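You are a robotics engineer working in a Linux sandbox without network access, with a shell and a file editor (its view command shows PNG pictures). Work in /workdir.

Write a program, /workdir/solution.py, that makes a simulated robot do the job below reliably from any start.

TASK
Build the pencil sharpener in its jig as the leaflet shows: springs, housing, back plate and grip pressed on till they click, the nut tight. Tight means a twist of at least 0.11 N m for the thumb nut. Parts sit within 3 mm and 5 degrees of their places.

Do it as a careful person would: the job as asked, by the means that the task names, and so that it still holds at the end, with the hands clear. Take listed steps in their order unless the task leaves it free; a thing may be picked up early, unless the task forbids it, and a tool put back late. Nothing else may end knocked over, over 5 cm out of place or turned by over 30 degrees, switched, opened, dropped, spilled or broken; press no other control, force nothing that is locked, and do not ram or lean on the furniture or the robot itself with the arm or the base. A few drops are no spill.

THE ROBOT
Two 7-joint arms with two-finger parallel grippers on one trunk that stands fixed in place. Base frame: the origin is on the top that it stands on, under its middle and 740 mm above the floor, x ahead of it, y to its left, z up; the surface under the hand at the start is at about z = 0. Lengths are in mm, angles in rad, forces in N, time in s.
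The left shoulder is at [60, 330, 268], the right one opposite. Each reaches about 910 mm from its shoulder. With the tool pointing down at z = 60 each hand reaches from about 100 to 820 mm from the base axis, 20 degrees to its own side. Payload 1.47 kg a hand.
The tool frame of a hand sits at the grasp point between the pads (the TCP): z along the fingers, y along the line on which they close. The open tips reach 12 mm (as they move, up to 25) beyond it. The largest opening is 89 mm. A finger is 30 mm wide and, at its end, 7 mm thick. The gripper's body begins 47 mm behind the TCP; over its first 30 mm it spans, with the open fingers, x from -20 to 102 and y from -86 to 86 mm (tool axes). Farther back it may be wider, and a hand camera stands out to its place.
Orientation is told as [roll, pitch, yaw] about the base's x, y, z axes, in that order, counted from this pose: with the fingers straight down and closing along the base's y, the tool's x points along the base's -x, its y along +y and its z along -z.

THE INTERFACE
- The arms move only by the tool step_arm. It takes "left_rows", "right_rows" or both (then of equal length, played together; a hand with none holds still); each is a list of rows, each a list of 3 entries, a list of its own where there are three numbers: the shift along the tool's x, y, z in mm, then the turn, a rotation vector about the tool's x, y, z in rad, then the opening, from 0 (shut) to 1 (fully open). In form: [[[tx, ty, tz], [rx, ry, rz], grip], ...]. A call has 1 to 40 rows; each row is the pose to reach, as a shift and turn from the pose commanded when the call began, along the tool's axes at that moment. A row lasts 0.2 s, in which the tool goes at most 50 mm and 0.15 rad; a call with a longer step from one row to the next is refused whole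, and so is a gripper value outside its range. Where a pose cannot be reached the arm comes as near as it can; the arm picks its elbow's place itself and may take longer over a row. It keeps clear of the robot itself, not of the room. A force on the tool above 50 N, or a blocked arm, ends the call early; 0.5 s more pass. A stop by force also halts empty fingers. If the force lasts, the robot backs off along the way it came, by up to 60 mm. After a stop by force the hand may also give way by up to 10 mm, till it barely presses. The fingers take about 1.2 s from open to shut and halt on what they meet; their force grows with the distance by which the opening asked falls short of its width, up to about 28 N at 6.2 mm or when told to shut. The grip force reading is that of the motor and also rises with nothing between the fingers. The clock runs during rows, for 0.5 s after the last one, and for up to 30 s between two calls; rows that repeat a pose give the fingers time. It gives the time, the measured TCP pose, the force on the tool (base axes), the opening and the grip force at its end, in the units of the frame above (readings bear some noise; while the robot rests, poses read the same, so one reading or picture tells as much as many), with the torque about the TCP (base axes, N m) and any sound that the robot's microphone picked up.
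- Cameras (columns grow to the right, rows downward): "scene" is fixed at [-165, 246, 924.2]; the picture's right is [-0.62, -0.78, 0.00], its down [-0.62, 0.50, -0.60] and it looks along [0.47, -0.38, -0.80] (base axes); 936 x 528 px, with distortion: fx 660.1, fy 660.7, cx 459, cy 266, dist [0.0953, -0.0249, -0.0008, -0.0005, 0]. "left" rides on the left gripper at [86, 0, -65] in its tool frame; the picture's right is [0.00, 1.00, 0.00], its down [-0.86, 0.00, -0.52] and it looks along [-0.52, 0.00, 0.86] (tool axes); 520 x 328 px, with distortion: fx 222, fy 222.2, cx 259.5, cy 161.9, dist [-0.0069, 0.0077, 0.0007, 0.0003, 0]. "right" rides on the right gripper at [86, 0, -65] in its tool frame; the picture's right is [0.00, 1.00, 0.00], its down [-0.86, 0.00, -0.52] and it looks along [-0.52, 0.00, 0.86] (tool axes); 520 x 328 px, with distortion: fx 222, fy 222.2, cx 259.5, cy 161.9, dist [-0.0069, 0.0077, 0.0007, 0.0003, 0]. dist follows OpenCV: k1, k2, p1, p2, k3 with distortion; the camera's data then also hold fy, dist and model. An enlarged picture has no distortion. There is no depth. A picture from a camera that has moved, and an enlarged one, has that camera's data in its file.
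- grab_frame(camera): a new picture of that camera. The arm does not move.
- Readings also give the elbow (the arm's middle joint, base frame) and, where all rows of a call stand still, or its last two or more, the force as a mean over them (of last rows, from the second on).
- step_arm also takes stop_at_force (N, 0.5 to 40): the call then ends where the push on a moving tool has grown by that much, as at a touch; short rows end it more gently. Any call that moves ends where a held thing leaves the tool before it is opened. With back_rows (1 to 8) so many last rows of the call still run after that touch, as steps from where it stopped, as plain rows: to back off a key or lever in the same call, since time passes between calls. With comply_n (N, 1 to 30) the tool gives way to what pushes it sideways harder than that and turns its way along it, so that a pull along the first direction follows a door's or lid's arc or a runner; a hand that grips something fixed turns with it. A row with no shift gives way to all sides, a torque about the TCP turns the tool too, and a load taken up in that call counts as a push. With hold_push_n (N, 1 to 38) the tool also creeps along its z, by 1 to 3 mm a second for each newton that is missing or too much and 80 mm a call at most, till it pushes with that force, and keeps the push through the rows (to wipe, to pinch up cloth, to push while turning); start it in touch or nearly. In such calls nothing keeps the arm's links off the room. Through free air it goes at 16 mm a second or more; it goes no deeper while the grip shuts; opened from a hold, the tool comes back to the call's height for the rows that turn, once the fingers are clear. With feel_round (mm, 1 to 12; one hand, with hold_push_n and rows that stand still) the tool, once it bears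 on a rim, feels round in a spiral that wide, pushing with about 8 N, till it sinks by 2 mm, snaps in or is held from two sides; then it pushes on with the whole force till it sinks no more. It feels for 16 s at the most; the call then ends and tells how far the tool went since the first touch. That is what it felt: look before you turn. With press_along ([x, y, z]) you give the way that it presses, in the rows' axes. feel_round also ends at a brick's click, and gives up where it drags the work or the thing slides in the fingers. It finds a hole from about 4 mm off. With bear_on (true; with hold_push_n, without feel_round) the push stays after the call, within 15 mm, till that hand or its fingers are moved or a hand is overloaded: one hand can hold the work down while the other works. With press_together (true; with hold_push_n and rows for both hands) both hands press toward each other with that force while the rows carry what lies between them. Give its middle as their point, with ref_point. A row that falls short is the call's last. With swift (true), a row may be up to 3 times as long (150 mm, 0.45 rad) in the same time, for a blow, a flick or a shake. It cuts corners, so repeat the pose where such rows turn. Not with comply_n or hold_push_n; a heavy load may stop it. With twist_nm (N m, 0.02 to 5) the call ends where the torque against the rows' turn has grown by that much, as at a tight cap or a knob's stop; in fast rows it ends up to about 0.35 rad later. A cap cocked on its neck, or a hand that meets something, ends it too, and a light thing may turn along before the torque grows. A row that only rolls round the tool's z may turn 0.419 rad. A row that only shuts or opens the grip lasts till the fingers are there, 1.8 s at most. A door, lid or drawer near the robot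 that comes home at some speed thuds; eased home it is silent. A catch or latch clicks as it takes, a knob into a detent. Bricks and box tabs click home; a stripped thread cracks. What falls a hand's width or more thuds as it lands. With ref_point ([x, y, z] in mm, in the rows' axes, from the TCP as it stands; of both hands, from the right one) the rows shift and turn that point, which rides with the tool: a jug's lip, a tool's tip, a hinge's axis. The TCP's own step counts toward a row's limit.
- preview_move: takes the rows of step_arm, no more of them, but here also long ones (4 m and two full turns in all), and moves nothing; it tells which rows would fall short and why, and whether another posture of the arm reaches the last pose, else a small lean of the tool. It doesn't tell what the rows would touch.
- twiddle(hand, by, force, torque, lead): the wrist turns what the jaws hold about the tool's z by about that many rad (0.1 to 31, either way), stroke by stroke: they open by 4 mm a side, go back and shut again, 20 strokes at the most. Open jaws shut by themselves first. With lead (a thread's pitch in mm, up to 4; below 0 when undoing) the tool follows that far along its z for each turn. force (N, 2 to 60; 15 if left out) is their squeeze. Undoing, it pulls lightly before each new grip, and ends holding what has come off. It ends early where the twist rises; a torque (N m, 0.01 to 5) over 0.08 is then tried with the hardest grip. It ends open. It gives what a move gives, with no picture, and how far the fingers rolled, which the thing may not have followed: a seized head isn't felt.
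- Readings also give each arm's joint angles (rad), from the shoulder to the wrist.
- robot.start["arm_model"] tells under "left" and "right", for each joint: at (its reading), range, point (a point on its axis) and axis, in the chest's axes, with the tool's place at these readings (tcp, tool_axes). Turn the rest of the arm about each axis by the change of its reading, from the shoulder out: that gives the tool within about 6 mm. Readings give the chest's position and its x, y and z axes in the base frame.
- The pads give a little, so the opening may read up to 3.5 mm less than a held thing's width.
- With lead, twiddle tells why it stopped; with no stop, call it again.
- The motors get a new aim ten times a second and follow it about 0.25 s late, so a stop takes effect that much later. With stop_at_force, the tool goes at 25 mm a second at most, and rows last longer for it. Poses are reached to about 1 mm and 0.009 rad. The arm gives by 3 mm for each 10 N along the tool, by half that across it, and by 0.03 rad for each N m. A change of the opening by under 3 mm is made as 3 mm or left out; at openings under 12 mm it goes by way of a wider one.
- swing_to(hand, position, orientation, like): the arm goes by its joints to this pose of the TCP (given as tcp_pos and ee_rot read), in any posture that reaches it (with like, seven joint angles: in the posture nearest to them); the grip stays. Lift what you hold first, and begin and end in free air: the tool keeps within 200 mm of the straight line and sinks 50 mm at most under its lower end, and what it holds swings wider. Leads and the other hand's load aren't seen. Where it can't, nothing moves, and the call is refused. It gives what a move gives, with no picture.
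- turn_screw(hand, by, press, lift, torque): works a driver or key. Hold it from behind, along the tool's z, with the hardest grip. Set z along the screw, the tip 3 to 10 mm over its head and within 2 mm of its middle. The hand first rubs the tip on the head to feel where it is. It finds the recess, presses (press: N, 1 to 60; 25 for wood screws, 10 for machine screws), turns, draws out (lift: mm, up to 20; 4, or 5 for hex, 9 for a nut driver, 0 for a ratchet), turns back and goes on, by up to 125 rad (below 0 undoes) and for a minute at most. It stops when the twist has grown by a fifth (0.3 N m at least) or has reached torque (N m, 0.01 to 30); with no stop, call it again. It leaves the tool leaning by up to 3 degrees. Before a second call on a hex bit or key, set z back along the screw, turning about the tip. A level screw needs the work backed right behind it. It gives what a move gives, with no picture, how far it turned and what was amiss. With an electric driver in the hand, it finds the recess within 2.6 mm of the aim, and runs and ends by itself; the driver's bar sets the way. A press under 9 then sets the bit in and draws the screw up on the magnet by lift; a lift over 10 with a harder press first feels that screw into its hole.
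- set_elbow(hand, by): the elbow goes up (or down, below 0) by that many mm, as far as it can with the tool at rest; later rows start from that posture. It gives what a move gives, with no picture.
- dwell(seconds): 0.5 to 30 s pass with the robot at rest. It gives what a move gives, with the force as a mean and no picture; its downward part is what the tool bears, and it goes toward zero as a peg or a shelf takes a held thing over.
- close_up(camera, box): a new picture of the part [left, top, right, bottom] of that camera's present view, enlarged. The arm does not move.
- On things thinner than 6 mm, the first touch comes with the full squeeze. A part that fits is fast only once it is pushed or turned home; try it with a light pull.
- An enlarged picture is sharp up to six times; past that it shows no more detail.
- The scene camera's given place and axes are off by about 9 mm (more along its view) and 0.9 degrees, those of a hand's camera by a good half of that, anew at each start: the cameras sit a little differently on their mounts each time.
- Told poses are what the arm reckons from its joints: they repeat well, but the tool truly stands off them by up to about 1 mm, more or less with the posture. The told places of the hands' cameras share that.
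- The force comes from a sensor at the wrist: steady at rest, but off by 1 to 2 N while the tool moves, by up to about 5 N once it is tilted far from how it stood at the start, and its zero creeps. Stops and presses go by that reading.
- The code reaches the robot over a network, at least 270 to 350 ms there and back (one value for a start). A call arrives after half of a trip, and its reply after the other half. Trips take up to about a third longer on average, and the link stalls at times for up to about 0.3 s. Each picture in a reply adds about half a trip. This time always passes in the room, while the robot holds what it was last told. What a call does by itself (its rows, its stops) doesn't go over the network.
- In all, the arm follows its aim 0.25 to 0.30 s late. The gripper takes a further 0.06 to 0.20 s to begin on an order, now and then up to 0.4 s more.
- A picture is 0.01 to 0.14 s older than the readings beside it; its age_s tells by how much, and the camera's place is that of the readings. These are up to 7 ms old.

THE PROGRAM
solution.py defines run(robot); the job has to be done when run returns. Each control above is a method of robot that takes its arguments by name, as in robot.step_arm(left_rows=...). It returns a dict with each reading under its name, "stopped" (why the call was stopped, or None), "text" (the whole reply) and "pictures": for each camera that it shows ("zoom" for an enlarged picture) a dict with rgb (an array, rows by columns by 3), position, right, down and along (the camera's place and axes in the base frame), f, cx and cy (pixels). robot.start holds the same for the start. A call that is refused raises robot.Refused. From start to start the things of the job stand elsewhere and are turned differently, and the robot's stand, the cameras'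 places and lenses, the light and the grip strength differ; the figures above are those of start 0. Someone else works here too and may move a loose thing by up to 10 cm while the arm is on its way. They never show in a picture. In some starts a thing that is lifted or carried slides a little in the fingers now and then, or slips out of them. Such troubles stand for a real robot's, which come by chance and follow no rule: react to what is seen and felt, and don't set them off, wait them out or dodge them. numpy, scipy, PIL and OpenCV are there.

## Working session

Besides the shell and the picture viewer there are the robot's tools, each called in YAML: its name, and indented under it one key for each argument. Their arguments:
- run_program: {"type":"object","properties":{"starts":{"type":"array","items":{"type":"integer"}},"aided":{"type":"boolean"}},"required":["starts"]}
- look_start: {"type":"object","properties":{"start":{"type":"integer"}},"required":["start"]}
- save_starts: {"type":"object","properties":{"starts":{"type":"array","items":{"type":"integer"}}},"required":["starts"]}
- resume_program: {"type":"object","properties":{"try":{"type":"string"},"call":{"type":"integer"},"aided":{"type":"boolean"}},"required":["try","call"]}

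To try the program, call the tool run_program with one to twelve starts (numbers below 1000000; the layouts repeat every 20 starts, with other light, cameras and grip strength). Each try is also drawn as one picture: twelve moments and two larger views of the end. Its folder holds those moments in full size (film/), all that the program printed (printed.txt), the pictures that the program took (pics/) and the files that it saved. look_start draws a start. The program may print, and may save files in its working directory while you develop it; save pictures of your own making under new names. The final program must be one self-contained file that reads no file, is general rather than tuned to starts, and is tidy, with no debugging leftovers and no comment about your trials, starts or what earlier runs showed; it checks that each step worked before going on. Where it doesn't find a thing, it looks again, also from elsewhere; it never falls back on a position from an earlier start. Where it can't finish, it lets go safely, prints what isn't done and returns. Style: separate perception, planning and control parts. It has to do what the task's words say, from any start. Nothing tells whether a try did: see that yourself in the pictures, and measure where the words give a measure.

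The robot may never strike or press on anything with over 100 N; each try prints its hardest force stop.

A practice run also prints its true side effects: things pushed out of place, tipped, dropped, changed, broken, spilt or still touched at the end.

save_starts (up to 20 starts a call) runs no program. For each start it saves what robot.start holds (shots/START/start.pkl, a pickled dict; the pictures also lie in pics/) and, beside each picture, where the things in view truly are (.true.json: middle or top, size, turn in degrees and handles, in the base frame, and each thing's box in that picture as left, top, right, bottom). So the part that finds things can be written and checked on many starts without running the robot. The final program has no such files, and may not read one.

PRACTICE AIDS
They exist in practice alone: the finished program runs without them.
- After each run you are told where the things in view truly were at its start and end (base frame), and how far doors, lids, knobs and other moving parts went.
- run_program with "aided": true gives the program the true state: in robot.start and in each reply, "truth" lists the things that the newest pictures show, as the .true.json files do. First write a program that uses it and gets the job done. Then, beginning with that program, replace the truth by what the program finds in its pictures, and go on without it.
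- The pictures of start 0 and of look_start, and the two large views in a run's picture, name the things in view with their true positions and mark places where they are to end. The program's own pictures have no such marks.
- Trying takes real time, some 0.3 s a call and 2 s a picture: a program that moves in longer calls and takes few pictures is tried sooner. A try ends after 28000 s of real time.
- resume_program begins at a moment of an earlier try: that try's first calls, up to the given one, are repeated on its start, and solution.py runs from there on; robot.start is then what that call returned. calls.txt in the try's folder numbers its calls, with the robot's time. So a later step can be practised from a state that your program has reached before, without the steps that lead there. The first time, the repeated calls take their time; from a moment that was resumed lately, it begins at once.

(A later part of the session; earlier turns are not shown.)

```bash
cd /workdir; cat src/35_search.py src/36_fallen.py src/38_world.py
```

```text
# Bounds on brightness, red over green and yellow over blue, as logarithms of the ratios to the table.
TINTS = {"teal": ((-3, -3, -3), (0.2, -0.1, 0.0)), "red": ((-3, 0.25, 0.0), (0.3, 3, 3)),
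         "brass": ((-1, 0.04, 0.3), (1, 0.4, 1.2)), "wood": ((-0.5, 0.05, 0.15), (0.5, 0.25, 0.5)),
         "cream": ((-0.1, -0.02, 0.06), (1, 0.15, 0.3)), "black": ((-3, -0.2, -0.2), (-0.25, 0.2, 0.2))}


class EdgeMap:
    """The edges in some views as they would lie on a level plane, at 1 mm a pixel; directions are kept as doubled angles."""

    def __init__(self, views, low, high, z, known=()):
        self.low = np.floor(low)
        size = (np.ceil(high) - self.low).astype(int)
        self.edges, seen = np.zeros((*size[::-1], 2), np.float32), np.zeros(size[::-1], np.float32)
        for view in views:
            outline = view.onto_plane(view.size * [(0, 0), (1, 0), (1, 1), (0, 1)], z)[:, :2] - self.low
            first, last = outline.min(0).clip(0, size).astype(int), outline.max(0).clip(0, size).astype(int)
            if (last - first > 8).all():
                edges, weight = self._flattened(view, view.free_of(known), self.low + first, last - first, z)
                window = np.s_[first[1]:last[1], first[0]:last[0]]
                self.edges[window] += edges * weight[..., None]
                seen[window] += weight
        self.edges /= np.maximum(seen, 0.05)[..., None]

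    @staticmethod
    def _flattened(view, mask, corner, size, z):
        x, y = np.meshgrid(corner[0] + np.arange(size[0]), corner[1] + np.arange(size[1]))
        points = np.dstack([x, y, np.full(x.shape, z)])
        pixels = view.project(points).astype(np.float32)
        height = view.pose[2, 3] - z
        weight = (height / np.linalg.norm(points - view.pose[:3, 3], axis=2)) ** 2
        weight *= (weight > 0.2) * cv2.remap(mask, pixels[..., 0], pixels[..., 1], cv2.INTER_NEAREST)
        picture = cv2.GaussianBlur(view.channels, (0, 0), max(0.5, 0.4 * view.focal / height))
        picture = cv2.remap(picture, pixels[..., 0], pixels[..., 1], cv2.INTER_LINEAR, borderMode=cv2.BORDER_REPLICATE)
        picture = cv2.GaussianBlur(picture, (0, 0), 0.7)
        gx, gy = (cv2.Scharr(picture, -1, dx, 1 - dx, scale=1 / 32) for dx in (1, 0))
        doubled = np.dstack([(gx * gx - gy * gy).sum(2), (2 * gx * gy).sum(2)])
        floor = (0.025 * (picture[..., :1] + 25.0)) ** 2
        return doubled / (np.linalg.norm(doubled, axis=2, keepdims=True) + floor), weight.astype(np.float32)

    def matches(self, points, tangents, weights, period, count):
        """The best places and yaws, as (score, x, y, yaw), for a flat figure that repeats after that period."""
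        middle = (points.min(0) + points.max(0)) / 2
        radius = np.linalg.norm(points - middle, axis=1).max()
        cell = int(np.clip(round(radius / 16), 1, 4))
        rows, columns = np.array(self.edges.shape[:2]) // cell
        edges = self.edges[:rows * cell, :columns * cell].reshape(rows, cell, columns, cell, 2).mean((1, 3))
        half = int(radius / cell) + 2
        edges = cv2.copyMakeBorder(edges, half, half, half, half, cv2.BORDER_CONSTANT)
        direction, found = 2 * np.arctan2(tangents[:, 0], -tangents[:, 1]), []
        for yaw in np.arange(0, period, 2 * cell / radius) if period else [0.0]:
            turn = flat(yaw=yaw)[:2, :2]
            column, row = np.round((points - middle) @ turn.T / cell).astype(int).T + half
            figure = np.zeros((2 * half + 1, 2 * half + 1, 2), np.float32)
            np.add.at(figure, (row, column), np.c_[np.cos(direction + 2 * yaw), np.sin(direction + 2 * yaw)] * weights[:, None])
            scores = cv2.matchTemplate(edges, figure, cv2.TM_CCORR) / weights.sum()
            for _ in range(count if not period else 3):
                _, score, _, place = cv2.minMaxLoc(scores)
                cv2.circle(scores, place, max(6, half // 2), -1.0, -1)
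                centre = self.low + (np.array(place) + 0.5) * cell - 0.5
                found.append((score, centre, yaw, centre - turn @ middle))
        best = []
        for score, centre, yaw, origin in sorted(found, key=lambda match: -match[0]):
            if all(np.linalg.norm(centre - c) > radius / 2 or abs(wrap(yaw - a, period or 1)) > 0.6 for _, c, a, _ in best):
                best.append((score, centre, yaw, origin))
                if len(best) == count:
                    break
        return [(score, *origin, yaw) for score, _, yaw, origin in best]


def main_face(shape):
    """The height at which the shape has the most level edges, and those edges."""
    points, tangents, _, radius, weights = shape.edges
    heights = np.where(np.abs(tangents[:, 2]) < 0.01, points[:, 2] + radius, np.inf)
    levels = np.unique(heights[np.isfinite(heights)].round())[::-1]
    z = max(levels, key=lambda level: weights[np.abs(heights - level) < 1.6].sum())
    near = np.abs(heights - z) < 1.6
    return float(np.mean(heights[near])), points[near, :2], tangents[near, :2], weights[near]


def best_views(views, shape, pose, count):
    """The views that show most of a thing, and largest."""
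    points = apply(pose, shape.edges[0][::7])

    def worth(view):
        pixels = view.project(points)
        column, row = pixels[view.contains(pixels)].astype(int).T
        return (view.clear[row, column].sum() / len(points)) ** 2 * view.focal / np.linalg.norm(pose[:3, 3] - view.pose[:3, 3])

    worths = np.array([worth(view) for view in views])
    return [views[i] for i in np.argsort(-worths)[:count] if worths[i] > 0.05]


def share_in_view(views, shape, pose, others):
    points = apply(pose, shape.edges[0][::5] + (0, 0, 0.5))
    seen = [(view.sample(view.clear, points) > 0.5) & ~hidden(points, view.pose[:3, 3], others)
            for view in best_views(views, shape, pose, 3)]
    return float(np.any(seen, 0).mean()) if seen else 0.0


def colour_match(views, shape, pose, others):
    """The share of its upper side that shows the right tint beside the grey table, for the worst of a shape's colours."""
    matches, bodies = {}, [(shape, pose), *others]
    rings = [at_height(circle(*pose[:2, 3], shape.radius + gap), 1.0) for gap in (8, 40, 80)]
    for view in views:
        table = next((tints for tints in (view.tints(ring, bodies) for ring in rings) if len(tints) > 3), None)
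        for prism in shape.prisms:
            if prism.colour in TINTS and table is not None:
                depths = [0] if tilt_of(pose) < 0.7 else np.linspace(0, prism.high - prism.low, 8)
                points = np.vstack([prism.face(2 * shape.spacing) - (0, 0, depth) for depth in depths])
                tints = view.tints(apply(pose, points) + (0, 0, 0.5), bodies) - np.median(table, 0)
                low, high = TINTS[prism.colour]
                matches.setdefault(prism.colour, []).extend(((tints > low) & (tints < high)).all(1))
    return min([float(np.mean(found)) for found in matches.values() if len(found) > 5], default=1.0)


def examine(views, shape, pose, turns, others, slack=0.0):
    """Fits a thing that may be at about this pose, with slack also higher or aslant; the score is for edges and colours."""
    views, slant = best_views(views, shape, pose, 3), 1e-4 + 0.05 * slack
    spread = (4, 4, 0.05 + slack, slant, slant, 1e-4 if turns == ROUND and tilt_of(pose) < 0.1 else 0.06)
    fit = refine(views, shape, pose, spread, others, (2.5, 1.5, 0.8, 0.6)[slack > 0:], flat(*apply(pose, shape.middle)), 0.6)
    return replace(fit, score=fit.score * min(1.0, 0.3 + 1.4 * colour_match(views, shape, fit.pose, others)))


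def search(views, shape, turns, low, high, others):
    """The best fit for a thing that stands in full view on the table, within a rectangle and apart from the others."""
    face, points, tangents, weights = main_face(shape)
    edges = EdgeMap(views, low, high, TABLE_HEIGHT + face, others)
    matches = edges.matches(points, tangents, weights, 0.0 if turns == ROUND else 2 * np.pi / turns, 6)
    fits = [examine(views, shape, flat(x, y, TABLE_HEIGHT, yaw), turns, others)
            for score, x, y, yaw in matches if score > 0.6 * matches[0][0]]
    best = best_of(fit for fit in fits if share_in_view(views, shape, fit.pose, others) > 0.8)
    if turns == 1 and best.score > 0.2:
        best = best_of([best, *(examine(views, shape, pose, turns, others) for pose in look_alikes(shape, best.pose, turns))])
    return best


def look_alikes(shape, pose, turns):
    """The other poses in which a thing shows much the same outline: a round one end for end, others turned by quarters."""
    if turns == ROUND:
        return [pose @ flat(z=shape.height) @ leaning(np.pi)]
    middle = flat(*(shape.prisms[0].corner_min + shape.prisms[0].corner_max) / 2)
    return [pose @ middle @ flat(yaw=quarter * np.pi / 2) @ inverse(middle) for quarter in (1, 2, 3)]


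def rough_shifts(views, shape, pose):
    """The shifts of a thing (x, y) and of the camera on its mount (x, y, z) that explain where each view shows the thing."""
    face, points, tangents, weights = main_face(shape)
    place, turn = pose[:2, 3], pose[:2, :2].T
    rows, misses = [np.eye(5) / 5], [np.zeros(5)]
    for view in views:
        edges = EdgeMap([view], place - 150, place + 150, pose[2, 3] + face)
        seen = np.array(edges.matches(points @ turn, tangents @ turn, weights, 0.0, 1)[0][1:3])
        sight = pose[:3, 3] - view.pose[:3, 3]
        if np.linalg.norm(seen - place) < 60:
            rows.append(np.c_[turn.T, np.c_[-np.eye(2), sight[:2] / sight[2]] @ view.pose[:3, :3]])
            misses.append(seen - place)
    return np.linalg.lstsq(np.vstack(rows), np.concatenate(misses), rcond=None)[0]


def calibrate(views, shape, pose, others, mount):
    """Fits the camera's mount, together with the pose of a thing that it has seen with the hand at several headings."""
    spread = np.array([10, 10, 0.05, 0.002, 0.002, 0.1, 7, 7, 7, 0.01, 0.01, 0.01])
    offset = np.zeros(12)
    offset[[0, 1, 6, 7, 8]] = rough_shifts(views, shape, pose)
    for width in (4, 3, 2, 1.2, 0.7, 0.4, 0.25, 0.2, 0.2, None):
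        frame = pose @ from_vector(offset[:6])
        for view in views:
            view.pose = view.hand @ mount @ from_vector(offset[6:])
        if width:
            traces = traces_of(views, shape, frame, others, width)
            jacobians = [np.c_[sensitivities(t, frame), -sensitivities(t, t.view.pose)] for t in traces]
            offset += settle(traces, jacobians, width, spread, offset)
    return rate(views, shape, frame, others), mount @ from_vector(offset[6:])


def find_leaflet(view, jig):
    """The leaflet is the bright board beyond the jig."""
    light = cv2.morphologyEx(view.channels[..., 0], cv2.MORPH_CLOSE, np.ones((9, 9)))
    picture = cv2.merge([np.log(cv2.GaussianBlur(light, (0, 0), 1.5) + 10), view.clear])
    points, _, outward = (column[::3] for column in LEAFLET.shape.edges[:3])
    places = at_height(grid((120, -300), (460, 300), 8), 0)
    best = Fit(jig, 0.0)
    for yaw in np.arange(-0.7, 0.71, 0.03):
        inner, outer = (view.sample(picture, apply(jig, places[:, None] + apply(flat(yaw=yaw), points + reach * outward)))
                        for reach in (-8, 8))
        seen = inner[..., 1] * outer[..., 1]
        scores = ((inner[..., 0] - outer[..., 0]).clip(-0.2, 0.2) * seen).sum(1) / (0.2 * seen.sum(1) + 4)
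        best = best_of([best, Fit(jig @ flat(*places[scores.argmax()], yaw), float(scores.max()))])
    return replace(best, pose=refine([view], LEAFLET.shape, best.pose, (5, 5, 0.1, 1e-4, 1e-4, 0.02), widths=(4, 2.5)).pose)


class StrayEdges:
    """The edges in a view that no known body explains: for eight directions, how far each pixel is from the nearest one."""

    def __init__(self, view, known, ignored):
        gx, gy, light = view.slopes(1.0)
        doubled = (gx * gx - gy * gy).sum(2) + 2j * (gx * gy).sum(2)
        edges = (np.abs(doubled) > (0.025 * light) ** 2) & (view.free_of(ignored) > 0)
        traces = [EdgeTrace(view, shape, pose, known, 0) for shape, pose in known]
        pixels = np.vstack([trace.pixels for trace in traces]).round().astype(int)
        normals = np.vstack([trace.normals for trace in traces]) @ (1, 1j)
        self.view, self.gaps = view, np.zeros((8, *edges.shape), np.float32)
        for gaps, turn in zip(self.gaps, np.exp(-0.25j * np.pi * np.arange(8))):
            explained = np.zeros(edges.shape, np.uint8)
            explained[tuple(pixels[np.abs(np.angle(normals ** 2 * turn)) < 1.4].T[::-1])] = 1
            stray = edges & (np.abs(np.angle(doubled * turn)) < 0.6) & (cv2.dilate(explained, np.ones((9, 9))) == 0)
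            gaps[:] = cv2.distanceTransform(np.uint8(~stray), cv2.DIST_L2, 3)
        self.pixels = np.argwhere(self.gaps.min(0) == 0)[:, ::-1]

    def match(self, edges, poses, width):
        """For each pose: the weight of the edge points that fall near stray edges, and of those that are in view."""
        points, tangents, _, radius, weights = (column.astype(np.float32) for column in edges)
        near = self.view.contains(self.view.project(apply_all(poses, points.mean(0))), -40)
        local = (inverse(self.view.pose) @ poses[near]).astype(np.float32).transpose(0, 2, 1)
        places = points @ local[:, :3, :3] + local[:, 3:, :3]
        normals = unit(np.cross(tangents @ local[:, :3, :3], places))
        places += radius[:, None] * normals
        scale = self.view.focal / np.maximum(places[..., 2:], 1.0)
        column, row = (self.view.centre + scale * places[..., :2]).clip(0, self.view.size - 1).round().astype(int).T
        direction = np.round(np.arctan2(normals[..., 1], normals[..., 0]) * 8 / np.pi).astype(int).T % 8
        sums = np.zeros((2, len(poses)))
        sums[:, near] = weights @ np.exp(-self.gaps[direction, row, column] / (width * scale.T[0])), weights @ self.view.clear[row, column]
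        return sums

    def scatter(self, part, levels, random, count):
        """Random poses in which a part rests at one of these levels, aslant if above the table, and touches a stray edge."""
        level = random.choice(levels, count)
        rolls = np.linspace(0, 2 * np.pi, 12, endpoint=False)
        stances = [part.shape.on_table(leaning(tilt) @ flat(yaw=roll)) for tilt in part.tilts for roll in rolls]
        poses = (from_vector(np.outer(level > 3, (0, 0, 0, 1, 1, 0)) * random.normal(0, 0.25, (count, 6)))
                 @ from_vector(np.outer(random.uniform(-np.pi, np.pi, count), (0, 0, 0, 0, 0, 1))) @ random.choice(stances, count))
        poses[:, 2, 3] += level
        touching = apply_all(poses, random.choice(part.shape.edges[0], count))
        poses[:, :3, 3] += self.view.onto_plane(random.choice(self.pixels, count), touching[:, 2:]) - touching
        return poses


def fallen_guesses(strays, part, levels):
    """Rough poses for a part that may lie in any way: many random ones climb towards the stray edges, and the best are kept."""
    shape, random, free = part.shape, np.random.default_rng(0), float(max(levels) > 3)
    usable = np.flatnonzero((shape.edges[3] < 1) | ~shape.edges[2].any(1))
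    edges = [column[usable[np.linspace(0, len(usable) - 1, 90).astype(int)]] for column in shape.edges]
    size, total = np.ptp(shape.corners, axis=0).max(), sum(len(stray.pixels) for stray in strays)

    def scores(poses, width):
        near, seen = np.sum([stray.match(edges, poses, width) for stray in strays], 0)
        return near / np.maximum(seen, (1 + free) * edges[4].sum())

    widths = np.geomspace(1 + size / 25, 0.6, 16)
    seeds = [stray.scatter(part, levels, random, 1 + 10000 * len(stray.pixels) // total) for stray in strays * 6]
    poses = np.vstack(seeds)[np.argsort(-np.concatenate([scores(batch, widths[0]) for batch in seeds]))[:400]]
    for width in widths:
        tries = np.repeat(poses, 16, 0)
        steps = from_vector(random.normal(0, width, (len(tries), 6)) * (1, 1, free, 2 * free / size, 2 * free / size, 2 / size))
        steps[::16] = np.eye(4)
        centres = apply_all(tries, shape.middle)
        steps[:, :3, 3] += centres - apply_all(steps[:, :3, :3] @ np.eye(3, 4), centres)
        rating = scores(steps @ tries, width).reshape(-1, 16)
        poses = (steps @ tries)[16 * np.arange(len(poses)) + rating.argmax(1)][np.argsort(-rating.max(1))]
    guesses = []
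    for pose in poses:
        if all(np.abs(apply(pose - other, [(0, 0, 0), (0, 0, size)])).max() > size / 3 for other in guesses):
            guesses.append(pose)
    return guesses[:10]


def search_fallen(views, part, levels, known, ignored):
    """The best fit for a part that may lie in any way at one of these levels over the table, among the known bodies."""
    shape, slack = part.shape, 2.0 if max(levels) > 3 else 0.3
    strays = [stray for stray in (StrayEdges(view, known, ignored) for view in views) if len(stray.pixels)]

    def fitted(pose):
        fit = examine(views, shape, pose, part.turns, known, slack)
        return replace(fit, score=fit.score * min(1.0, 1.6 * share_in_view(views, shape, fit.pose, known)))

    best = best_of(map(fitted, fallen_guesses(strays, part, levels) if strays else []))
    return best_of([best, *map(fitted, look_alikes(shape, best.pose, part.turns))])


class World:
    """Where the things stand, which parts are still on their pegs, and which are in the jig."""

    AREA = np.array([(-280, -580), (220, 520)])
    ROOM_ENDS = (350, 570)
    SEEN = 0.3

    def __init__(self, bases):
        self.stand = [(TRUNK, flat())] + [(ARM_BASE, flat(*base)) for base in bases]
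        self.poses, self.last_seen, self.pegged, self.fitted = {}, {}, list(PEGS), []
        self.table = np.zeros((0, 2))

    @property
    def frame(self):
        """The jig's frame, or a place ahead of the robot as long as the jig isn't found."""
        return self.poses.get(JIG, flat(280))

    @property
    def top(self):
        """The height of what is built so far."""
        return max(self.poses[part][2, 3] + part.shape.height for part in [JIG, *self.fitted])

    def holds(self, points):
        """Whether these points of an arm keep well off the walls beyond the table."""
        return bool((apply(inverse(self.frame), points)[:, :2] < self.ROOM_ENDS).all())

    def bodies(self, *without):
        return [(thing.shape, pose) for thing, pose in self.poses.items() if thing not in without]

    def around(self, pose, *without):
        """The bodies that may hide something at this place."""
        return [(shape, at) for shape, at in self.stand + self.bodies(LEAFLET, *without) if distance(at, pose) < shape.radius + 140]

    def members(self, thing):
        """The thing itself and what sits fast on it."""
        riders = {BLOCK: self.pegged, JIG: [part for part in self.fitted if part not in TURNING]}
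        return [thing] + riders.get(thing, [])

    def shape(self, thing):
        """A thing's shape with all that sits fast on it."""
        if thing is BLOCK:
            return joined([(BLOCK.shape, flat())] + [(part.shape, PEGS[part]) for part in self.pegged])
        if thing is JIG and self.fitted:
            return joined([(part.shape, inverse(self.frame) @ self.poses[part]) for part in self.members(JIG)])
        return thing.shape

    def holder(self, part):
        return BLOCK if part in self.pegged else part

    def loose(self):
        """The things that stand on the table by themselves, the largest first."""
        things = [BLOCK] + [part for part in STEPS if part not in self.pegged + self.fitted]
        return sorted(things, key=lambda thing: -len(thing.shape.tops) * thing.shape.spacing ** 2)

    def put(self, thing, pose):
        """Notes where a thing is; what is on the block or in the jig goes with it."""
        if thing is BLOCK:
            self.poses.update({part: pose @ PEGS[part] for part in self.pegged})
        if thing is JIG:
            self.poses.update({part: pose @ inverse(self.frame) @ self.poses[part] for part in self.fitted})
        self.poses[thing] = self.last_seen[thing] = pose
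        if abs(pose[2, 3]) < 3:
            self.table = np.r_[self.table, apply(pose, thing.shape.corners[::3])[:, :2]]

    def forget(self, thing):
        for member in self.members(thing):
            self.poses.pop(member, None)

    def lift(self, part):
        """Notes that a part is in a hand."""
        self.forget(part)
        self.pegged = [other for other in self.pegged if other is not part]

    def foreseen(self, part):
        """The world as it will be when this part's turn has come."""
        later = copy(self)
        later.fitted = STEPS[:STEPS.index(part)]
        later.poses = {**self.poses, **{other: self.frame @ other.seat for other in later.fitted}}
        return later

    def cells(self):
        """Points all over the part of the table where things may stand."""
        return apply(self.frame, at_height(grid(*self.AREA, 25), 0))

    def spot(self, thing, views):
        """Searches the views for a thing whose place isn't known."""
        cells = self.cells()[:, :2]
        fit = search(views, self.shape(thing), thing.turns, cells.min(0), cells.max(0), self.stand + self.bodies())
        if fit.score > thing.sure:
            self.put(thing, flat(*fit.pose[:2, 3], TABLE_HEIGHT, yaw_of(fit.pose)))

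    def review(self, views):
        """Forgets the loose things that these views don't show where they were."""
        for thing in self.loose():
            if thing in self.poses:
                shape, pose = self.shape(thing), self.poses[thing]
                others = self.around(pose, *self.members(thing))
                if share_in_view(views, shape, pose, others) > 0.8:
                    fit = examine(views, shape, pose, thing.turns, others)
                    if fit.score < 0.8 * thing.sure or distance(fit.pose, pose) > 6:
                        self.forget(thing)

    def locate(self, thing, views, doubt):
        """Measures a thing's place from near by, given how far off it may be; tells whether it is there."""
        shape, pose = self.shape(thing), self.poses[thing]
        spread = (doubt, doubt, 0.1, 1e-4, 1e-4, 1e-4 if thing.turns == ROUND else 0.03 * doubt)
        widths = (2.5, 1.5, 0.8, 0.4, 0.2, 0.2)[0 if doubt > 2 else 1:]
        fit = refine(views, shape, pose, spread, self.around(pose, *self.members(thing)), widths)
        if fit.score > self.SEEN:
            self.put(thing, upright(fit.pose))
        return fit.score > self.SEEN

    def locate_jig(self, views, extra):
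        others = extra + [(part.shape, self.poses[part]) for part in self.fitted if part in TURNING]
        fit = refine(views, self.shape(JIG), self.frame, (0.7, 0.7, 0.3, 1e-4, 1e-4, 0.003), others, (0.8, 0.4, 0.2, 0.2))
        if fit.score > self.SEEN:
            self.put(JIG, upright(fit.pose))

    def locate_fitted(self, part, views, extra):
        """Measures how a part sits in the jig.  The spindle leans in its bush and turns by itself."""
        pose = self.poses[part]
        others = extra + self.around(pose, part)
        if part is SPINDLE:
            fit, *turned = (refine(views, part.shape, pose @ flat(yaw=turn), (0.4, 0.4, 0.05, 0.015, 0.015, 0.1), others,
                                   (1.2, 0.8, 0.4, 0.2, 0.15), pivot=pose @ flat(z=10)) for turn in (0, -0.25, 0.25))
            fit = best_of(turned) if best_of(turned).score > fit.score + 0.02 else fit
        else:
            spread = (0.5, 0.5, 0.05, 1e-4, 1e-4, 1e-4 if part.turns == ROUND else 0.03)
            fit = refine(views, part.shape, pose, spread, others, (0.8, 0.4, 0.2, 0.2))
        if fit.score > 0.9 * part.sure:
            self.poses[part] = fit.pose
        if part is SPINDLE and ROLLER in self.fitted:
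            self.poses[ROLLER] = self.target(ROLLER, SPINDLE, 28)

    def seated(self, part, views):
        """Whether the views show a part in its seat."""
        pose = self.poses[part]
        spread = (1, 1, 0.3, 0.015, 0.03 if part is CRANK else 0.015, 1e-4 if part.turns == ROUND else 0.05)
        fit = refine(views, part.shape, pose, spread, self.around(pose, part))
        if fit.score < self.SEEN or distance(fit.pose, pose) > 2.2:
            return False
        if part not in (CRANK, NUT):
            self.locate_fitted(part, views, [])
        return True

    def locate_crank(self, views):
        """Finds which way the crank points; gives the angle from its place, or None."""
        seat = self.frame @ CRANK.seat
        others = self.around(seat, CRANK, GRIP)
        shape = joined([(CRANK.shape, flat())] + [(GRIP.shape, inverse(CRANK.seat) @ GRIP.seat)] * (GRIP in self.fitted))
        guesses = likeliest(views, shape, [seat @ flat(yaw=yaw) for yaw in np.arange(0, 2 * np.pi, 0.1)], others, 4)
        fit = best_of(refine(views, shape, guess, (0.5, 0.5, 0.3, 0.005, 0.03, 0.1), others) for guess in guesses)
        if fit.score < self.SEEN:
            return None
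        self.poses[CRANK] = flat(*fit.pose[:2, 3], seat[2, 3], yaw_of(fit.pose))
        self.poses.update({part: self.poses[CRANK] @ inverse(CRANK.seat) @ part.seat for part in (NUT, GRIP) if part in self.fitted})
        return wrap(yaw_of(fit.pose) - yaw_of(seat))

    def locate_held(self, part, grasp, held, views):
        """A part's pose in the hand's frame, and whether it has slid from how it was held.  It slides in the plane of the pads."""
        hand = views[0].hand
        pose, pivot = hand @ held, hand @ flat(-grasp.aside, 0, 6 - finger_reach(grasp.width))
        others, twist = self.around(pose, part), 1e-4 if part.turns == ROUND else 0.1
        firm = refine(views, part.shape, pose, (1, 1, 0.2, 0.003, 0.01, twist if part is SPINDLE else twist / 5), others, pivot=pivot)

        def slides(shifts, drops, tips):
            return [shifted(pivot @ flat(x) @ leaning(tip) @ inverse(pivot) @ pose, dz=-drop) for x, drop, tip in product(shifts, drops, tips)]

        guesses = slides([0], (0, 5), (0, -0.2, 0.2))
        if firm.score < 0.5:
            guesses += likeliest(views, part.shape, slides((-6, 0, 6), range(0, 36, 5), np.linspace(-0.9, 0.9, 13)), others, 6)
        loose = best_of(refine(views, part.shape, guess, (3, 1, 3, 0.003, 0.12, twist), others, (2, 1.2, 0.8, 0.4, 0.2, 0.2), pivot)
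                        for guess in guesses)
        slid = loose.score > firm.score + 0.08
        fit = loose if slid else firm
        return replace(fit, pose=inverse(hand) @ fit.pose), slid

    def target(self, part, base, height):
        """Where a part has to go, judged by the part that it meets on its way down from that height."""
        seat = self.frame @ part.seat
        met, last = (self.poses[other] @ inverse(other.seat) @ part.seat for other in (base, part.halts[-1][1]))
        turns_with_it = part.turns != ROUND and part.halts[-1][1].turns != ROUND
        return flat(*apply(met, (0, 0, height / 2))[:2], seat[2, 3], yaw_of(last if turns_with_it else seat))
```

```bash
cd /workdir; sed -n 60,190p src/10_shape.py
```

```text
class Shape:
    """A rigid thing: solids that hide and collide, and points on the edges that a camera can see.

    An edge point has a tangent and an outward direction.  With a radius it lies inside a rounded
    edge or on a cylinder's axis, and what is seen is the silhouette at that distance from it.
    """

    def __init__(self, spacing=1.0):
        self.spacing = spacing
        self.prisms = []
        self.rows = []
        self._edges = None

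    @property
    def edges(self):
        if self._edges is None:
            table = np.vstack(self.rows)
            self._edges = table[:, :3], table[:, 3:6], table[:, 6:9], table[:, 9], table[:, 10]
        return self._edges

    @cached_property
    def tops(self):
        """Points on what a hand meets from above."""
        return np.vstack([points for p in self.prisms for points in (p.border(4 * self.spacing), p.face(8 * self.spacing))])

    @cached_property
    def corners(self):
        """Points that span the shape, and its origin, which is where it stands."""
        return np.vstack([prism.corners for prism in self.prisms] + [(0, 0, 0)])

    @cached_property
    def radius(self):
        return float(np.linalg.norm(self.corners[:, :2], axis=1).max())

    @cached_property
    def height(self):
        return float(self.corners[:, 2].max())

    @cached_property
    def middle(self):
        return (self.corners.min(0) + self.corners.max(0)) / 2

    def on_table(self, pose):
        """The pose in which it comes to rest when it is let go just over the table."""
        pose = upright(pose) if tilt_of(pose) < 0.3 else pose
        return shifted(pose, dz=TABLE_HEIGHT - apply(pose, self.corners)[:, 2].min())

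    @cached_property
    def bounds(self):
        (x0, y0, low), (x1, y1, high) = self.corners.min(0), self.corners.max(0)
        return Prism([rectangle(x0, x1, y0, y1)], low, high)

    def count(self, length, least=2):
        return max(least, int(round(length / self.spacing)))

    def add(self, points, tangents, outward, radius=0.0, weight=1.0):
        n = len(points)
        self.rows.append(np.c_[points, np.broadcast_to(tangents, (n, 3)), np.broadcast_to(outward, (n, 3)),
                               np.full(n, radius), np.full(n, weight)])
        self._edges = None

    def line(self, a, b, outward, radius=0.0, weight=1.0):
        a, b = np.array(a, float), np.array(b, float)
        n = self.count(np.linalg.norm(b - a))
        self.add(a + np.outer((np.arange(n) + 0.5) / n, b - a), unit(b - a), outward, radius, weight)

    def arc(self, x, y, z, r, start=0.0, sweep=2 * np.pi, side=1, radius=0.0, weight=1.0):
        n = self.count(r * sweep, int(sweep * 4))
        angle = start + sweep * (np.arange(n) + 0.5) / n
        c, s, zero = np.cos(angle), np.sin(angle), np.zeros(n)
        self.add(np.c_[x + r * c, y + r * s, zero + z], np.c_[-s, c, zero], np.c_[side * c, side * s, zero + 0.5],
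                 radius, weight)

    def flanks(self, x, y, r, low, high, weight=1.0):
        """The two silhouettes of an upright cylinder."""
        for a, b in ((low, high), (high, low)):
            self.line((x, y, a), (x, y, b), (0, 0, 0), r, weight)

    def rim(self, x0, x1, y0, y1, z, corners=(0, 0), side=1, radius=0.0, weight=1.0):
        """A level rectangle; corners are the radii at its low-x and high-x ends."""
        back, front = corners
        self.line((x0 + back, y0, z), (x1 - front, y0, z), (0, -side, 0.5), radius, weight)
        self.line((x0 + back, y1, z), (x1 - front, y1, z), (0, side, 0.5), radius, weight)
        self.line((x0, y0 + back, z), (x0, y1 - back, z), (-side, 0, 0.5), radius, weight)
        self.line((x1, y0 + front, z), (x1, y1 - front, z), (side, 0, 0.5), radius, weight)
        for x, y, r, start in corner_arcs(x0, x1, y0, y1, corners):
            if r > 1:
                self.arc(x, y, z, r, start, np.pi / 2, side, radius, weight)

    def uprights(self, x0, x1, y0, y1, low, high, corners=(0, 0), weight=1.0):
        for x, y, r, start in corner_arcs(x0, x1, y0, y1, corners):
            middle = start + np.pi / 4
            self.line((x, y, low), (x, y, high), (np.cos(middle), np.sin(middle), 0), r, weight)

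    def solid(self, outline, low, high, colour, holes=(), clear=False):
        self.prisms.append(Prism([outline, *holes], low, high, colour, clear))

    def box(self, x0, x1, y0, y1, low, high, colour, corners=(0, 0), holes=(), bevel=0.0, weight=1.0, foot=0.5):
        """A block; its top edges may be rounded by the bevel, and its foot line counts less."""
        y0, y1 = sorted((y0, y1))
        self.solid(rectangle(x0, x1, y0, y1, corners), low, high - 0.6 * bevel, colour, holes)
        inner = tuple(max(0.0, r - bevel) for r in corners)
        self.rim(x0 + bevel, x1 - bevel, y0 + bevel, y1 - bevel, high - bevel, inner, 1, bevel, weight)
        if foot:
            self.rim(x0, x1, y0, y1, low + 0.5 * bevel, corners, weight=weight * foot)
        self.uprights(x0, x1, y0, y1, low + bevel, high - bevel, corners, weight)

    def guide(self, x0, x1, y0, y1, low, high, colour, inset, taper):
        """A block whose top is chamfered."""
        y0, y1 = sorted((y0, y1))
        self.box(x0, x1, y0, y1, low, high - taper, colour)
        self.solid(rectangle(x0 + inset, x1 - inset, y0 + inset, y1 - inset), high - taper, high, colour)
        self.rim(x0 + inset, x1 - inset, y0 + inset, y1 - inset, high, weight=0.5)

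    def cylinder(self, x, y, r, low, high, colour, bore=0.0, bevel=0.0, weight=1.0, foot=0.5):
        self.solid(circle(x, y, r), low, high - 0.6 * bevel, colour, [circle(x, y, bore)] if bore else ())
        self.flanks(x, y, r, low + bevel, high - bevel, weight)
        self.arc(x, y, high - bevel, r - bevel, radius=bevel, weight=weight)
        if foot:
            self.arc(x, y, low + bevel, r, weight=weight * foot)
        if bore:
            self.arc(x, y, high - bevel, bore, side=-1, weight=weight)

    def pin(self, x, y, r, low, high, colour, tip, taper=2.0, weight=1.0):
        """A rod whose end tapers to the tip radius."""
        self.solid(circle(x, y, r), low, high - taper, colour)
        self.solid(circle(x, y, tip), high - taper, high, colour)
        self.flanks(x, y, r, low + 1, high - taper, weight)
        self.arc(x, y, high, tip, weight=weight)
```

```bash
cd /workdir; cat src/40_plan.py
```

```text
# =============================================================================
# Planning
# =============================================================================

def polar(base, hand):
    """A hand pose about an arm's base: radius, azimuth, height, turn (0 with the camera outermost) and lean."""
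    dx, dy = hand[:2, 3] - base
    azimuth, heading = np.arctan2(dy, dx), yaw_of(hand)
    axis = (flat(yaw=-heading) @ hand)[:3, 2]
    return np.array([np.hypot(dx, dy), azimuth, hand[2, 3], wrap(heading - azimuth - np.pi), np.arctan2(-axis[0], axis[2])])


def from_polar(base, radius, azimuth, z, turn=0.0, lean=0.0):
    return flat(*base, 0, azimuth) @ flat(radius, 0, z, np.pi + turn) @ leaning(lean)


def turned(base, pose, turn):
    """An upright hand at that pose's place, with this turn."""
    return from_polar(base, *polar(base, pose)[:3], turn)


def drawn_back(hand, height):
    return hand @ flat(z=height / hand[2, 2])


def over_table(hand, opening):
    """The hand's pose, raised if any of the hand would be under the table's top."""
    lowest = apply(hand, [(x, 0, box[4]) for box in hand_boxes(opening) for x in box[:2]])[:, 2].min()
    return shifted(hand, dz=max(0.0, TABLE_HEIGHT - lowest))


def finger_tips(hand, opening):
    across = [side * (opening / 2 + thickness) for side in (-1, 1) for thickness in (0, 7)]
    return apply(hand, list(product((-PAD_HALF_WIDTH, PAD_HALF_WIDTH), across, [-finger_reach(opening)])))


class Kinematics:
    """An arm's joints.  The arm is always kept with its elbow straight above the line from its base to its wrist."""

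    FREE = [0, 1, 3, 4, 5, 6]
    SHOULDER, ELBOW, WRIST = 1, 3, 5

    def __init__(self, model, chest):
        self.rest, self.limits = np.array(model["at"]), np.array(model["range"])
        self.points, self.axes = np.add(model["point"], chest), unit(np.array(model["axis"]))
        self.hand = rigid(Rotation.from_matrix(np.transpose(model["tool_axes"]) * TOOL_AXES).as_matrix(), np.add(model["tcp"], chest))
        self.base = self.points[0, :2]

    def chain(self, angles):
        """The hand's pose, and each joint's place and axis."""
        pose, points, axes = np.eye(4), [], []
        for point, axis, turn in zip(self.points, self.axes, Rotation.from_rotvec(self.axes * np.c_[angles - self.rest]).as_matrix()):
            points.append(apply(pose, point))
            axes.append(pose[:3, :3] @ axis)
            pose = pose @ rigid(turn, point - turn @ point)
        return pose @ self.hand, np.array(points), np.array(axes)

    def skeleton(self, angles):
        """Points along the arm from the shoulder to the hand."""
        hand, points, _ = self.chain(angles)
        knots = [*points[[self.SHOULDER, self.ELBOW, self.WRIST]], *apply(hand, [(0, 0, 220), (-60, 0, 80), (0, 0, 30)])]
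        return np.vstack([np.linspace(a, b, 8) for a, b in zip(knots, knots[1:])])

    def solve(self, goal, overbend=0.0):
        """The joint angles for a hand pose, or None; the elbow may be taken to bend that much beyond its limit."""
        _, azimuth, _, turn, _ = polar(self.base, goal)
        angles = np.array([azimuth * np.sign(self.axes[0, 2]), 0.0, 0.0, 2.0, 0.0, 1.15, 0.0])
        angles[6] = turn * np.sign(self.chain(angles)[2][6, 2])
        for _ in range(40):
            pose, points, axes = self.chain(angles)
            miss = np.r_[goal[:3, 3] - pose[:3, 3], 300 * to_vector(goal @ inverse(pose))[3:]]
            if np.abs(miss).max() < 0.2:
                angles[[4, 6]] = wrap(angles[[4, 6]])
                highest = self.limits[:, 1] + overbend * np.eye(7)[self.ELBOW]
                return angles if ((angles > self.limits[:, 0] + 0.02) & (angles < highest - 0.02)).all() else None
            jacobian = np.c_[np.cross(axes, pose[:3, 3] - points), 300 * axes][self.FREE].T
            step = jacobian.T @ np.linalg.solve(jacobian @ jacobian.T + 100 * np.eye(6), miss)
            angles[self.FREE] += step / max(1.0, 3 * np.abs(step).max())
        return None


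class Obstacles:
    """Points that a hand has to keep away from, given in clouds with a margin each."""

    def __init__(self, clouds):
        self.points = np.vstack([points for points, _ in clouds])
        self.margins = np.concatenate([np.full(len(points), margin) for points, margin in clouds])

    def room(self, boxes, hands, enough=10.0):
        """The least distance beyond the margins from a hand at any of these poses; its boxes are taller than any thing."""
        boxes = np.array(boxes)
        low, high = boxes[:, [0, 2, 4]], boxes[:, [1, 3, 4]] + (0, 0, 150)
        least = enough
        for hand in hands:
            local = apply(inverse(hand), self.points)
            near = np.maximum(low.min(0) - local, local - high.max(0)).max(1) < self.margins + least
            if near.any():
                outside = np.maximum(low - local[near, None], local[near, None] - high).clip(0)
                gaps = np.linalg.norm(outside, axis=2).min(1)
                least = min(least, float((gaps - self.margins[near] - (gaps == 0)).min()))
            if least < 0:
                break
        return least

    def spare(self, skeleton, radius=55.0):
        """Whether an arm's links between the elbow and the hand keep clear of all but its own shoulder."""
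        tall = (self.points[:, 2] > 200) & (np.linalg.norm(self.points[:, :2] - skeleton[0, :2], axis=1) > 100)
        links = skeleton[8:24]
        return bool((np.linalg.norm(links[:, None] - self.points[tall], axis=2) - self.margins[tall] > radius).all())


class Way:
    """From where a hand is to a goal: straight moves up to a height, stops round the arm's base, straight moves down.

    To get past the trunk, the hand may go round tucked in, at a given radius from the base.
    """

    def __init__(self, arm, goal, height, tucked):
        self.base, self.height, self.tucked, self.slow = arm.base, height, tucked, False
        self.rise, self.descent = self.ramp(arm.aim), self.ramp(goal)[::-1]
        first, last = polar(self.base, self.rise[-1]), polar(self.base, self.descent[0])
        self.places = np.linspace(first, last, 2 + int(abs(last[1] - first[1]) / 1.2))
        if tucked:
            self.places = np.array([first, *((tucked, *place[1:]) for place in self.places), last])
        self.stops = [from_polar(self.base, *place) for place in self.places]

    def ramp(self, hand):
        """From a pose up to where the arm can swing."""
        radius, azimuth, z, turn, lean = polar(self.base, hand)
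        height = max(z, self.height)
        lifted = drawn_back(hand, min(height - z, 40 if radius < 260 else 120))
        radius, turn = np.clip(polar(self.base, lifted)[0], 260, 700 - 0.4 * height), np.clip(turn, -2.95, 2.95)
        return [lifted, from_polar(self.base, radius, azimuth, height, turn, lean if 0 < lean < 0.65 else 0.0)]

    def slowed(self, bulge, turn):
        """The same way by close stops for straight moves, bulging to one side; the hand swings to this turn for them, and back."""
        places = np.vstack([self.places[0], *(np.linspace(a, b, 6)[1:] for a, b in zip(self.places, self.places[1:]))])
        side = unit((self.stops[-1] - self.stops[0])[[1, 0], 3] * (1, -1))
        lane = [turned(self.base, shifted(from_polar(self.base, *place), *bulge * np.sin(angle) * side), turn) @ leaning(place[4])
                for place, angle in zip(places, np.linspace(0, np.pi, len(places)))]
        way = copy(self)
        way.stops, way.slow = [self.stops[0], *lane, self.stops[-1]], True
        return way

    def risk(self, things, load):
        """Grows with the height, with the length, and most with the stretch on which the part hangs over other things."""
        points = np.array([(stop @ load.held)[:2, 3] for stop in steps_along(self.stops[1:-1], 10, 9)])
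        over = things.query(points)[0] < min(load.pick.part.shape.radius, 40) + 12
        return self.height + np.linalg.norm(np.diff(points, axis=0), axis=1) @ (over[1:] + 0.15)


@dataclass
class Pick:
    """A way to take a part; turn is that between the part as it lies and its look-alike that the grasp refers to."""
    arm: "Arm"
    part: Part
    grasp: Grasp
    turn: float
    to_fit: bool
    cost: float

    def hand(self, pose):
        return pose @ flat(yaw=self.turn) @ self.grasp.hand

    def hover(self, pose, top):
        """The hand drawn back from its grasp, with the tips well over that height."""
        return drawn_back(self.hand(pose), top + 25 - pose[2, 3] - self.grasp.tip)


@dataclass
class Load:
    """A part in a hand: how it was taken, its pose in the hand's frame then and now, and how often it was tried in its seat.

    doubt is how much lower it may hang if the camera has lost track of it.
    """
    pick: Pick
    taken: np.ndarray
    held: np.ndarray
    tries: int = 0
    doubt: float = 0.0

    @property
    def ready(self):
        """Whether the part is held as it has to be to be fitted.  The spindle can't be set down and taken again."""
        slide = self.held @ self.pick.grasp.hand
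        spot = inverse(self.pick.grasp.hand) @ flat(self.pick.grasp.x, self.pick.grasp.y, self.pick.grasp.tip)
        askew = self.doubt or tilt_of(slide) > 0.1 or distance(slide @ spot, spot) > 3.5
        return self.pick.part is SPINDLE or (self.pick.to_fit and self.tries < 2 and not askew)

    @property
    def pose(self):
        return self.pick.arm.pose @ self.held

    @property
    def box(self):
        corners = apply(self.held, self.pick.part.shape.corners)
        (x0, y0, z0), (x1, y1, _) = corners.min(0), corners.max(0)
        return x0, x1, y0, y1, z0 - self.doubt

    def hand_for(self, pose):
        """The hand's pose that brings the part there; the hand stays upright unless the part has tipped in it."""
        return pose @ inverse(self.held if tilt_of(self.held) > 0.03 else upright(self.held))


class Planner:
    """Chooses grasps, ways, places to look from and places to set a part down."""

    # Lean, aside and gape of a grasp.  Wide open, the fingers reach farther round the robot's base.
    SLANTS = ([(lean, aside, 12) for lean, aside in ((0, 0), (0.15, 8), (0.3, 12), (0.45, 13), (0.6, 14), (0.3, 7), (0.36, 4), (0.4, 1))]
              + [(0.5, aside, gape) for aside in (12, 10.5, 9, 8, 7, 6, 4.5, 3, 1, -1) for gape in (45, 90)])
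    MOST_TURN = 2.85

    def __init__(self, world, builder, helper):
        self.world, self.builder, self.helper = world, builder, helper
        self.refused, self.bumps, self.parking, self.parked = [], [], {}, {}
        for arm in (builder, helper):
            self.choose_parking(arm)

    def choose_parking(self, arm):
        """Finds a pose high up and inside the work area for an arm to wait in."""
        for azimuth in (0, 0.4, -0.4, 0.8, -0.8):
            self.parking[arm] = from_polar(arm.base, 260, azimuth, 600)
            self.parked[arm] = arm.joints.skeleton(arm.joints.solve(self.parking[arm]))
            if self.world.holds(self.parked[arm]):
                return

    def obstacles(self, arm, margin=0.0, without=()):
        """The things on the table, the robot's stand, and the other arm where it is parked."""
        clouds = [(apply(pose, shape.tops), margin) for shape, pose in self.world.bodies(*without)]
        clouds += [(apply(pose, shape.tops), 0.0) for shape, pose in self.world.stand]
        return Obstacles(clouds + [(self.parked[self.helper if arm is self.builder else self.builder], 60.0)])

    def has_room(self, arm, angles, obstacles):
        """Whether the elbow and the hand stay inside the work area, and the links clear of the obstacles."""
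        skeleton = arm.joints.skeleton(angles)
        return self.world.holds(skeleton) and obstacles.spare(skeleton)

    def can_stand(self, arm, hand, overbend=0.0):
        angles = arm.joints.solve(hand, overbend)
        return angles is not None and self.has_room(arm, angles, self.obstacles(arm, without=self.world.poses))

    def reaches(self, arm, hand, opening=30.0):
        """Near its base an arm gets a little farther in than its usual posture allows; the finger tips are kept off the bases."""
        if any(np.linalg.norm(finger_tips(hand, opening) - (*each.base, 58), axis=1).min() < 82 for each in self.parked):
            return False
        if any(arm is who and distance(hand, pose) < 12 and np.trace(hand @ inverse(pose)) > 3.985 for who, pose in self.refused):
            return False
        return abs(polar(arm.base, hand)[3]) < self.MOST_TURN and self.can_stand(arm, hand, 0.135)

    def can_shut(self, hand, width):
        """Whether the finger tips, which come forward as they shut, stay outside the squares round the arms' feet."""
        return all(np.abs(finger_tips(hand, width)[:, :2] - each.base).max(1).min() > 51 for each in self.parked)

    def route(self, arm, goal, boxes, load):
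        """A clear way to a pose, or None.  An empty hand takes the lowest one; a part is carried low and over bare table."""
        obstacles, lowest = self.obstacles(arm, 12.0), min(box[4] for box in boxes)
        levels = (60, 100, 150, 220, 290)[0 if load else 1:] if LEAFLET in self.world.poses else (290,)
        ways = [Way(arm, goal, level - lowest, tucked) for tucked in (0, 185, 235) for level in levels]
        if load:
            things = cKDTree(obstacles.points[:, :2])
            slow = [way.slowed(bulge, turn) for way in ways for turn in way.places[[-1, 0], 3]
                    for bulge in ([0] if way.tucked else (0, 40, -40, 80, -80, 120, -120))]
            ways = sorted(slow, key=lambda way: (way.tucked > 0, way.risk(things, load))) + ways
        cramped = []
        for way in ways:
            if obstacles.room(boxes, steps_along(way.descent, 30, 0.3)) > 0 and self.can_swing(arm, way.stops, boxes, obstacles):
                if obstacles.room(boxes, steps_along(way.rise, 30, 0.3)) > 0:
                    return way
                cramped.append(way)
        return max(cramped, key=lambda way: way.height, default=None)

    def can_swing(self, arm, stops, boxes, obstacles):
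        """Whether the arm keeps clear as it goes by its joints from one of these poses to the next."""
        if obstacles.room(boxes, stops) <= 0:
            return False
        postures = [arm.joints.solve(stop) for stop in stops]
        if any(angles is None for angles in postures):
            return False
        passed = [angles for a, b in zip(postures, postures[1:]) for angles in np.linspace(a, b, 3 + int(np.abs(b - a).max() / 0.12))[1:]]
        return (obstacles.room(boxes, (arm.joints.chain(angles)[0] for angles in passed)) > 0
                and all(self.has_room(arm, angles, obstacles) for angles in passed[::-2]))

    def options(self, part, pose, to_fit):
        """All ways to take a part: by the builder as it has to be held to be fitted, or else by either arm in any way."""
        turns = np.arange(part.turns) * 2 * np.pi / part.turns
        if part.turns == ROUND:
            turns += polar(self.builder.base, pose)[1] - yaw_of(pose)
        if to_fit:
            seat = self.world.frame @ part.seat
            usable = [grasp for grasp in part.grasps if self.reaches(self.builder, seat @ grasp.hand)]
            holds = [(self.builder, grasp, 0.8 * rank) for rank, grasp in enumerate(usable[:1] if part.turns > 1 else usable)]
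        else:
            own = [*part.handles, *part.grasps] if part.turns == 1 else part.handles or part.grasps[:1]
            holds = [(arm, replace(grasp, lean=lean, aside=aside, gape=gape), 0.7 * (grasp.width < 10) + 3 * (arm is self.helper)
                      + 3 * lean + max(0.0, (PAD_HALF_WIDTH - aside) * np.tan(lean) - 1.5) / 2 + (gape - 12) / 150)
                     for arm in (self.builder, self.helper) for grasp in own for lean, aside, gape in self.SLANTS]
        picks = [Pick(arm, part, grasp, turn, to_fit, cost) for arm, grasp, cost in holds for turn in turns]
        for pick in picks:
            hand = pick.hand(pose)
            pick.cost += 0.25 * abs(polar(pick.arm.base, hand)[3])
            pick.cost += sum(1.5 for bump in self.bumps if distance(bump, hand) < 25 and abs(bump[:3, 1] @ hand[:3, 1]) > 0.98)
        return sorted(picks, key=lambda pick: pick.cost)

    def best_pick(self, part, pose, to_fit):
        """The cheapest way to take a part at that pose, a tight one costing more; None if there is none."""
        obstacles = {arm: self.obstacles(arm, without=[part]) for arm in (self.builder, self.helper)}
        itself = Obstacles([(apply(pose, part.shape.tops), 0.0)])
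        best = None
        for pick in self.options(part, pose, to_fit):
            if best and pick.cost > best.cost:
                break
            boxes, hands = hand_boxes(pick.grasp.opening), [pick.hand(pose), pick.hover(pose, pose[2, 3] + part.shape.height)]
            room = obstacles[pick.arm].room(boxes, hands)
            pick.cost += 0.3 * max(0.0, 8 - room)
            if (room > 2 and (not best or pick.cost < best.cost) and itself.room(boxes, hands[:1]) > 1
                    and self.can_shut(hands[0], pick.grasp.width) and self.reaches(pick.arm, hands[0], pick.grasp.opening)):
                best = pick
        return best

    def pick(self, part):
        pose = self.world.poses[part]
        return self.best_pick(part, pose, True) or (None if part is SPINDLE else self.best_pick(part, pose, False))

    def ahead(self, part):
        """The planner for the time when this part's turn has come."""
        later = copy(self)
        later.world = self.world.foreseen(part)
        return later

    def hemmed_in(self, part):
        """Whether a part that stands by the builder's base is much easier to take now than with more built next to it."""
        if self.world.holder(part) is BLOCK or distance_across(self.world.poses.get(part, self.world.frame), flat(*self.builder.base)) > 150:
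            return False
        now, later = self.pick(part), self.ahead(part).pick(part)
        return now is not None and (later is None or later.cost > now.cost + 1)

    def spots(self, load):
        """Hand poses at which to set the held part down so that the builder can take it to fit it; near and roomy ones first."""
        arm, part, table = load.pick.arm, load.pick.part, self.world.table
        obstacles = self.obstacles(arm)
        taken = cKDTree(obstacles.points[obstacles.points[:, 2] < 130, :2])
        cells = grid(table.min(0), table.max(0), 20)
        radii = np.linalg.norm(cells - self.builder.base, axis=1)
        apart = np.min([np.linalg.norm(cells - pose[:2, 3], axis=1) for _, pose in self.world.stand], axis=0)
        room = taken.query(cells)[0]
        usable = (Delaunay(table).find_simplex(cells) >= 0) & (radii > 235) & (radii < 640) & (apart > 170) & (room > 25)
        costs = np.linalg.norm(cells - arm.aim[:2, 3], axis=1) - 6 * room.clip(0, 25 + part.shape.radius)
        carried, later = arm.aim @ load.held, self.ahead(part)
        middle = apply(carried, part.shape.corners).mean(0)[:2]
        for dearest, count in ((0.65, 60), (3.0, 300)):
            for cell, eighth in product(cells[usable][np.argsort(costs[usable])[:count]], (0, 1, -1, 2, -2, 3, -3, 4)):
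                move = flat(*cell, TABLE_HEIGHT - carried[2, 3], eighth * np.pi / 4) @ flat(*-middle)
                pose = upright(move @ carried)
                hand = over_table(load.hand_for(pose), load.pick.grasp.width)
                if (taken.query(apply(pose, part.shape.tops)[:, :2])[0].min() > 15
                        and obstacles.room(hand_boxes(load.pick.grasp.width + 12), [hand]) > 6 and self.reaches(arm, hand)):
                    again = later.best_pick(part, pose, True)
                    if again and again.cost < dearest:
                        yield hand

    def viewpoints(self, cells, wanted):
        """Poses from which the builder's camera sees most of the wanted cells of the table, best first."""
        arm, options = self.builder, []
        focal, centre, _ = arm.lens
        bodies = self.world.stand + self.world.bodies(LEAFLET, *STEPS)
        for radius, azimuth in ((r, a) for r in (290, 400, 520) for a in np.arange(-2.4, 2.5, 0.4)):
            for turn in (-2.4, -1.2, 0.0, 1.2, 2.4):
                hand = from_polar(arm.base, radius, azimuth, Arm.LOOKOUT_HEIGHT, turn)
                if (apply(inverse(self.world.frame), hand[:3, 3]) < (*World.AREA[1] + 50, np.inf)).all():
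                    camera = hand @ arm.mount
                    local = apply(inverse(camera), cells)
                    pixels = centre + focal * local[:, :2] / np.maximum(local[:, 2:], 1.0)
                    seen = ((pixels > (15, 15)) & (pixels < (505, 225))).all(1) & (np.linalg.norm(local, axis=1) < 640)
                    seen[seen] = ~hidden(cells[seen], camera[:3, 3], bodies)
                    options.append((hand, seen))
        return [hand for hand, seen in sorted(options, key=lambda option: -wanted[option[1]].sum())]

    def calibration_views(self, arm):
        """Poses round the jig that show it from all sides."""
        above = self.world.frame @ flat(-21, 0, max(160, self.world.top + 50), np.pi)
        return [above @ flat(0, side) for side in (-130, 130)] + [turned(arm.base, above, turn) for turn in (-2.3, -0.75, 0.8, 2.35)]

    def over_nut(self, turn):
        """The builder's pose with the fingers beside the thumb nut, clear of the crank."""
        return turned(self.builder.base, self.world.frame @ flat(z=NUT.seat[2, 3] + 5.5 + finger_reach(24)), turn)

    def crank_stop(self):
        """The helper's way to where its shut fingers lie in the crank's path, and the turn and angle of a stroke clear of it."""
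        frame, helper = self.world.frame, self.helper
        for azimuth in (1.48, 1.1, 1.85, 0.7):
            stop = frame @ flat(yaw=azimuth) @ flat(39, 0, 100) @ leaning(-1.2) @ flat(z=finger_reach(0), yaw=-np.pi / 2)
            way = [shifted(stop @ flat(z=90), dz=120), stop @ flat(z=90), stop]
            obstacles = self.obstacles(helper, 5.0, [JIG, *self.world.fitted])
            if (all(self.can_stand(helper, pose) for pose in way)
                    and self.can_swing(helper, [helper.aim, way[0]], hand_boxes(0), obstacles)):
                towards = wrap(yaw_of(frame) + azimuth - polar(self.builder.base, frame)[1])
                first, last = max((towards - 1.1, -2.8), (2.8, towards + 1.1), key=lambda span: span[0] - span[1])
                return way, first, min(2.2, first - last)
        return None
```

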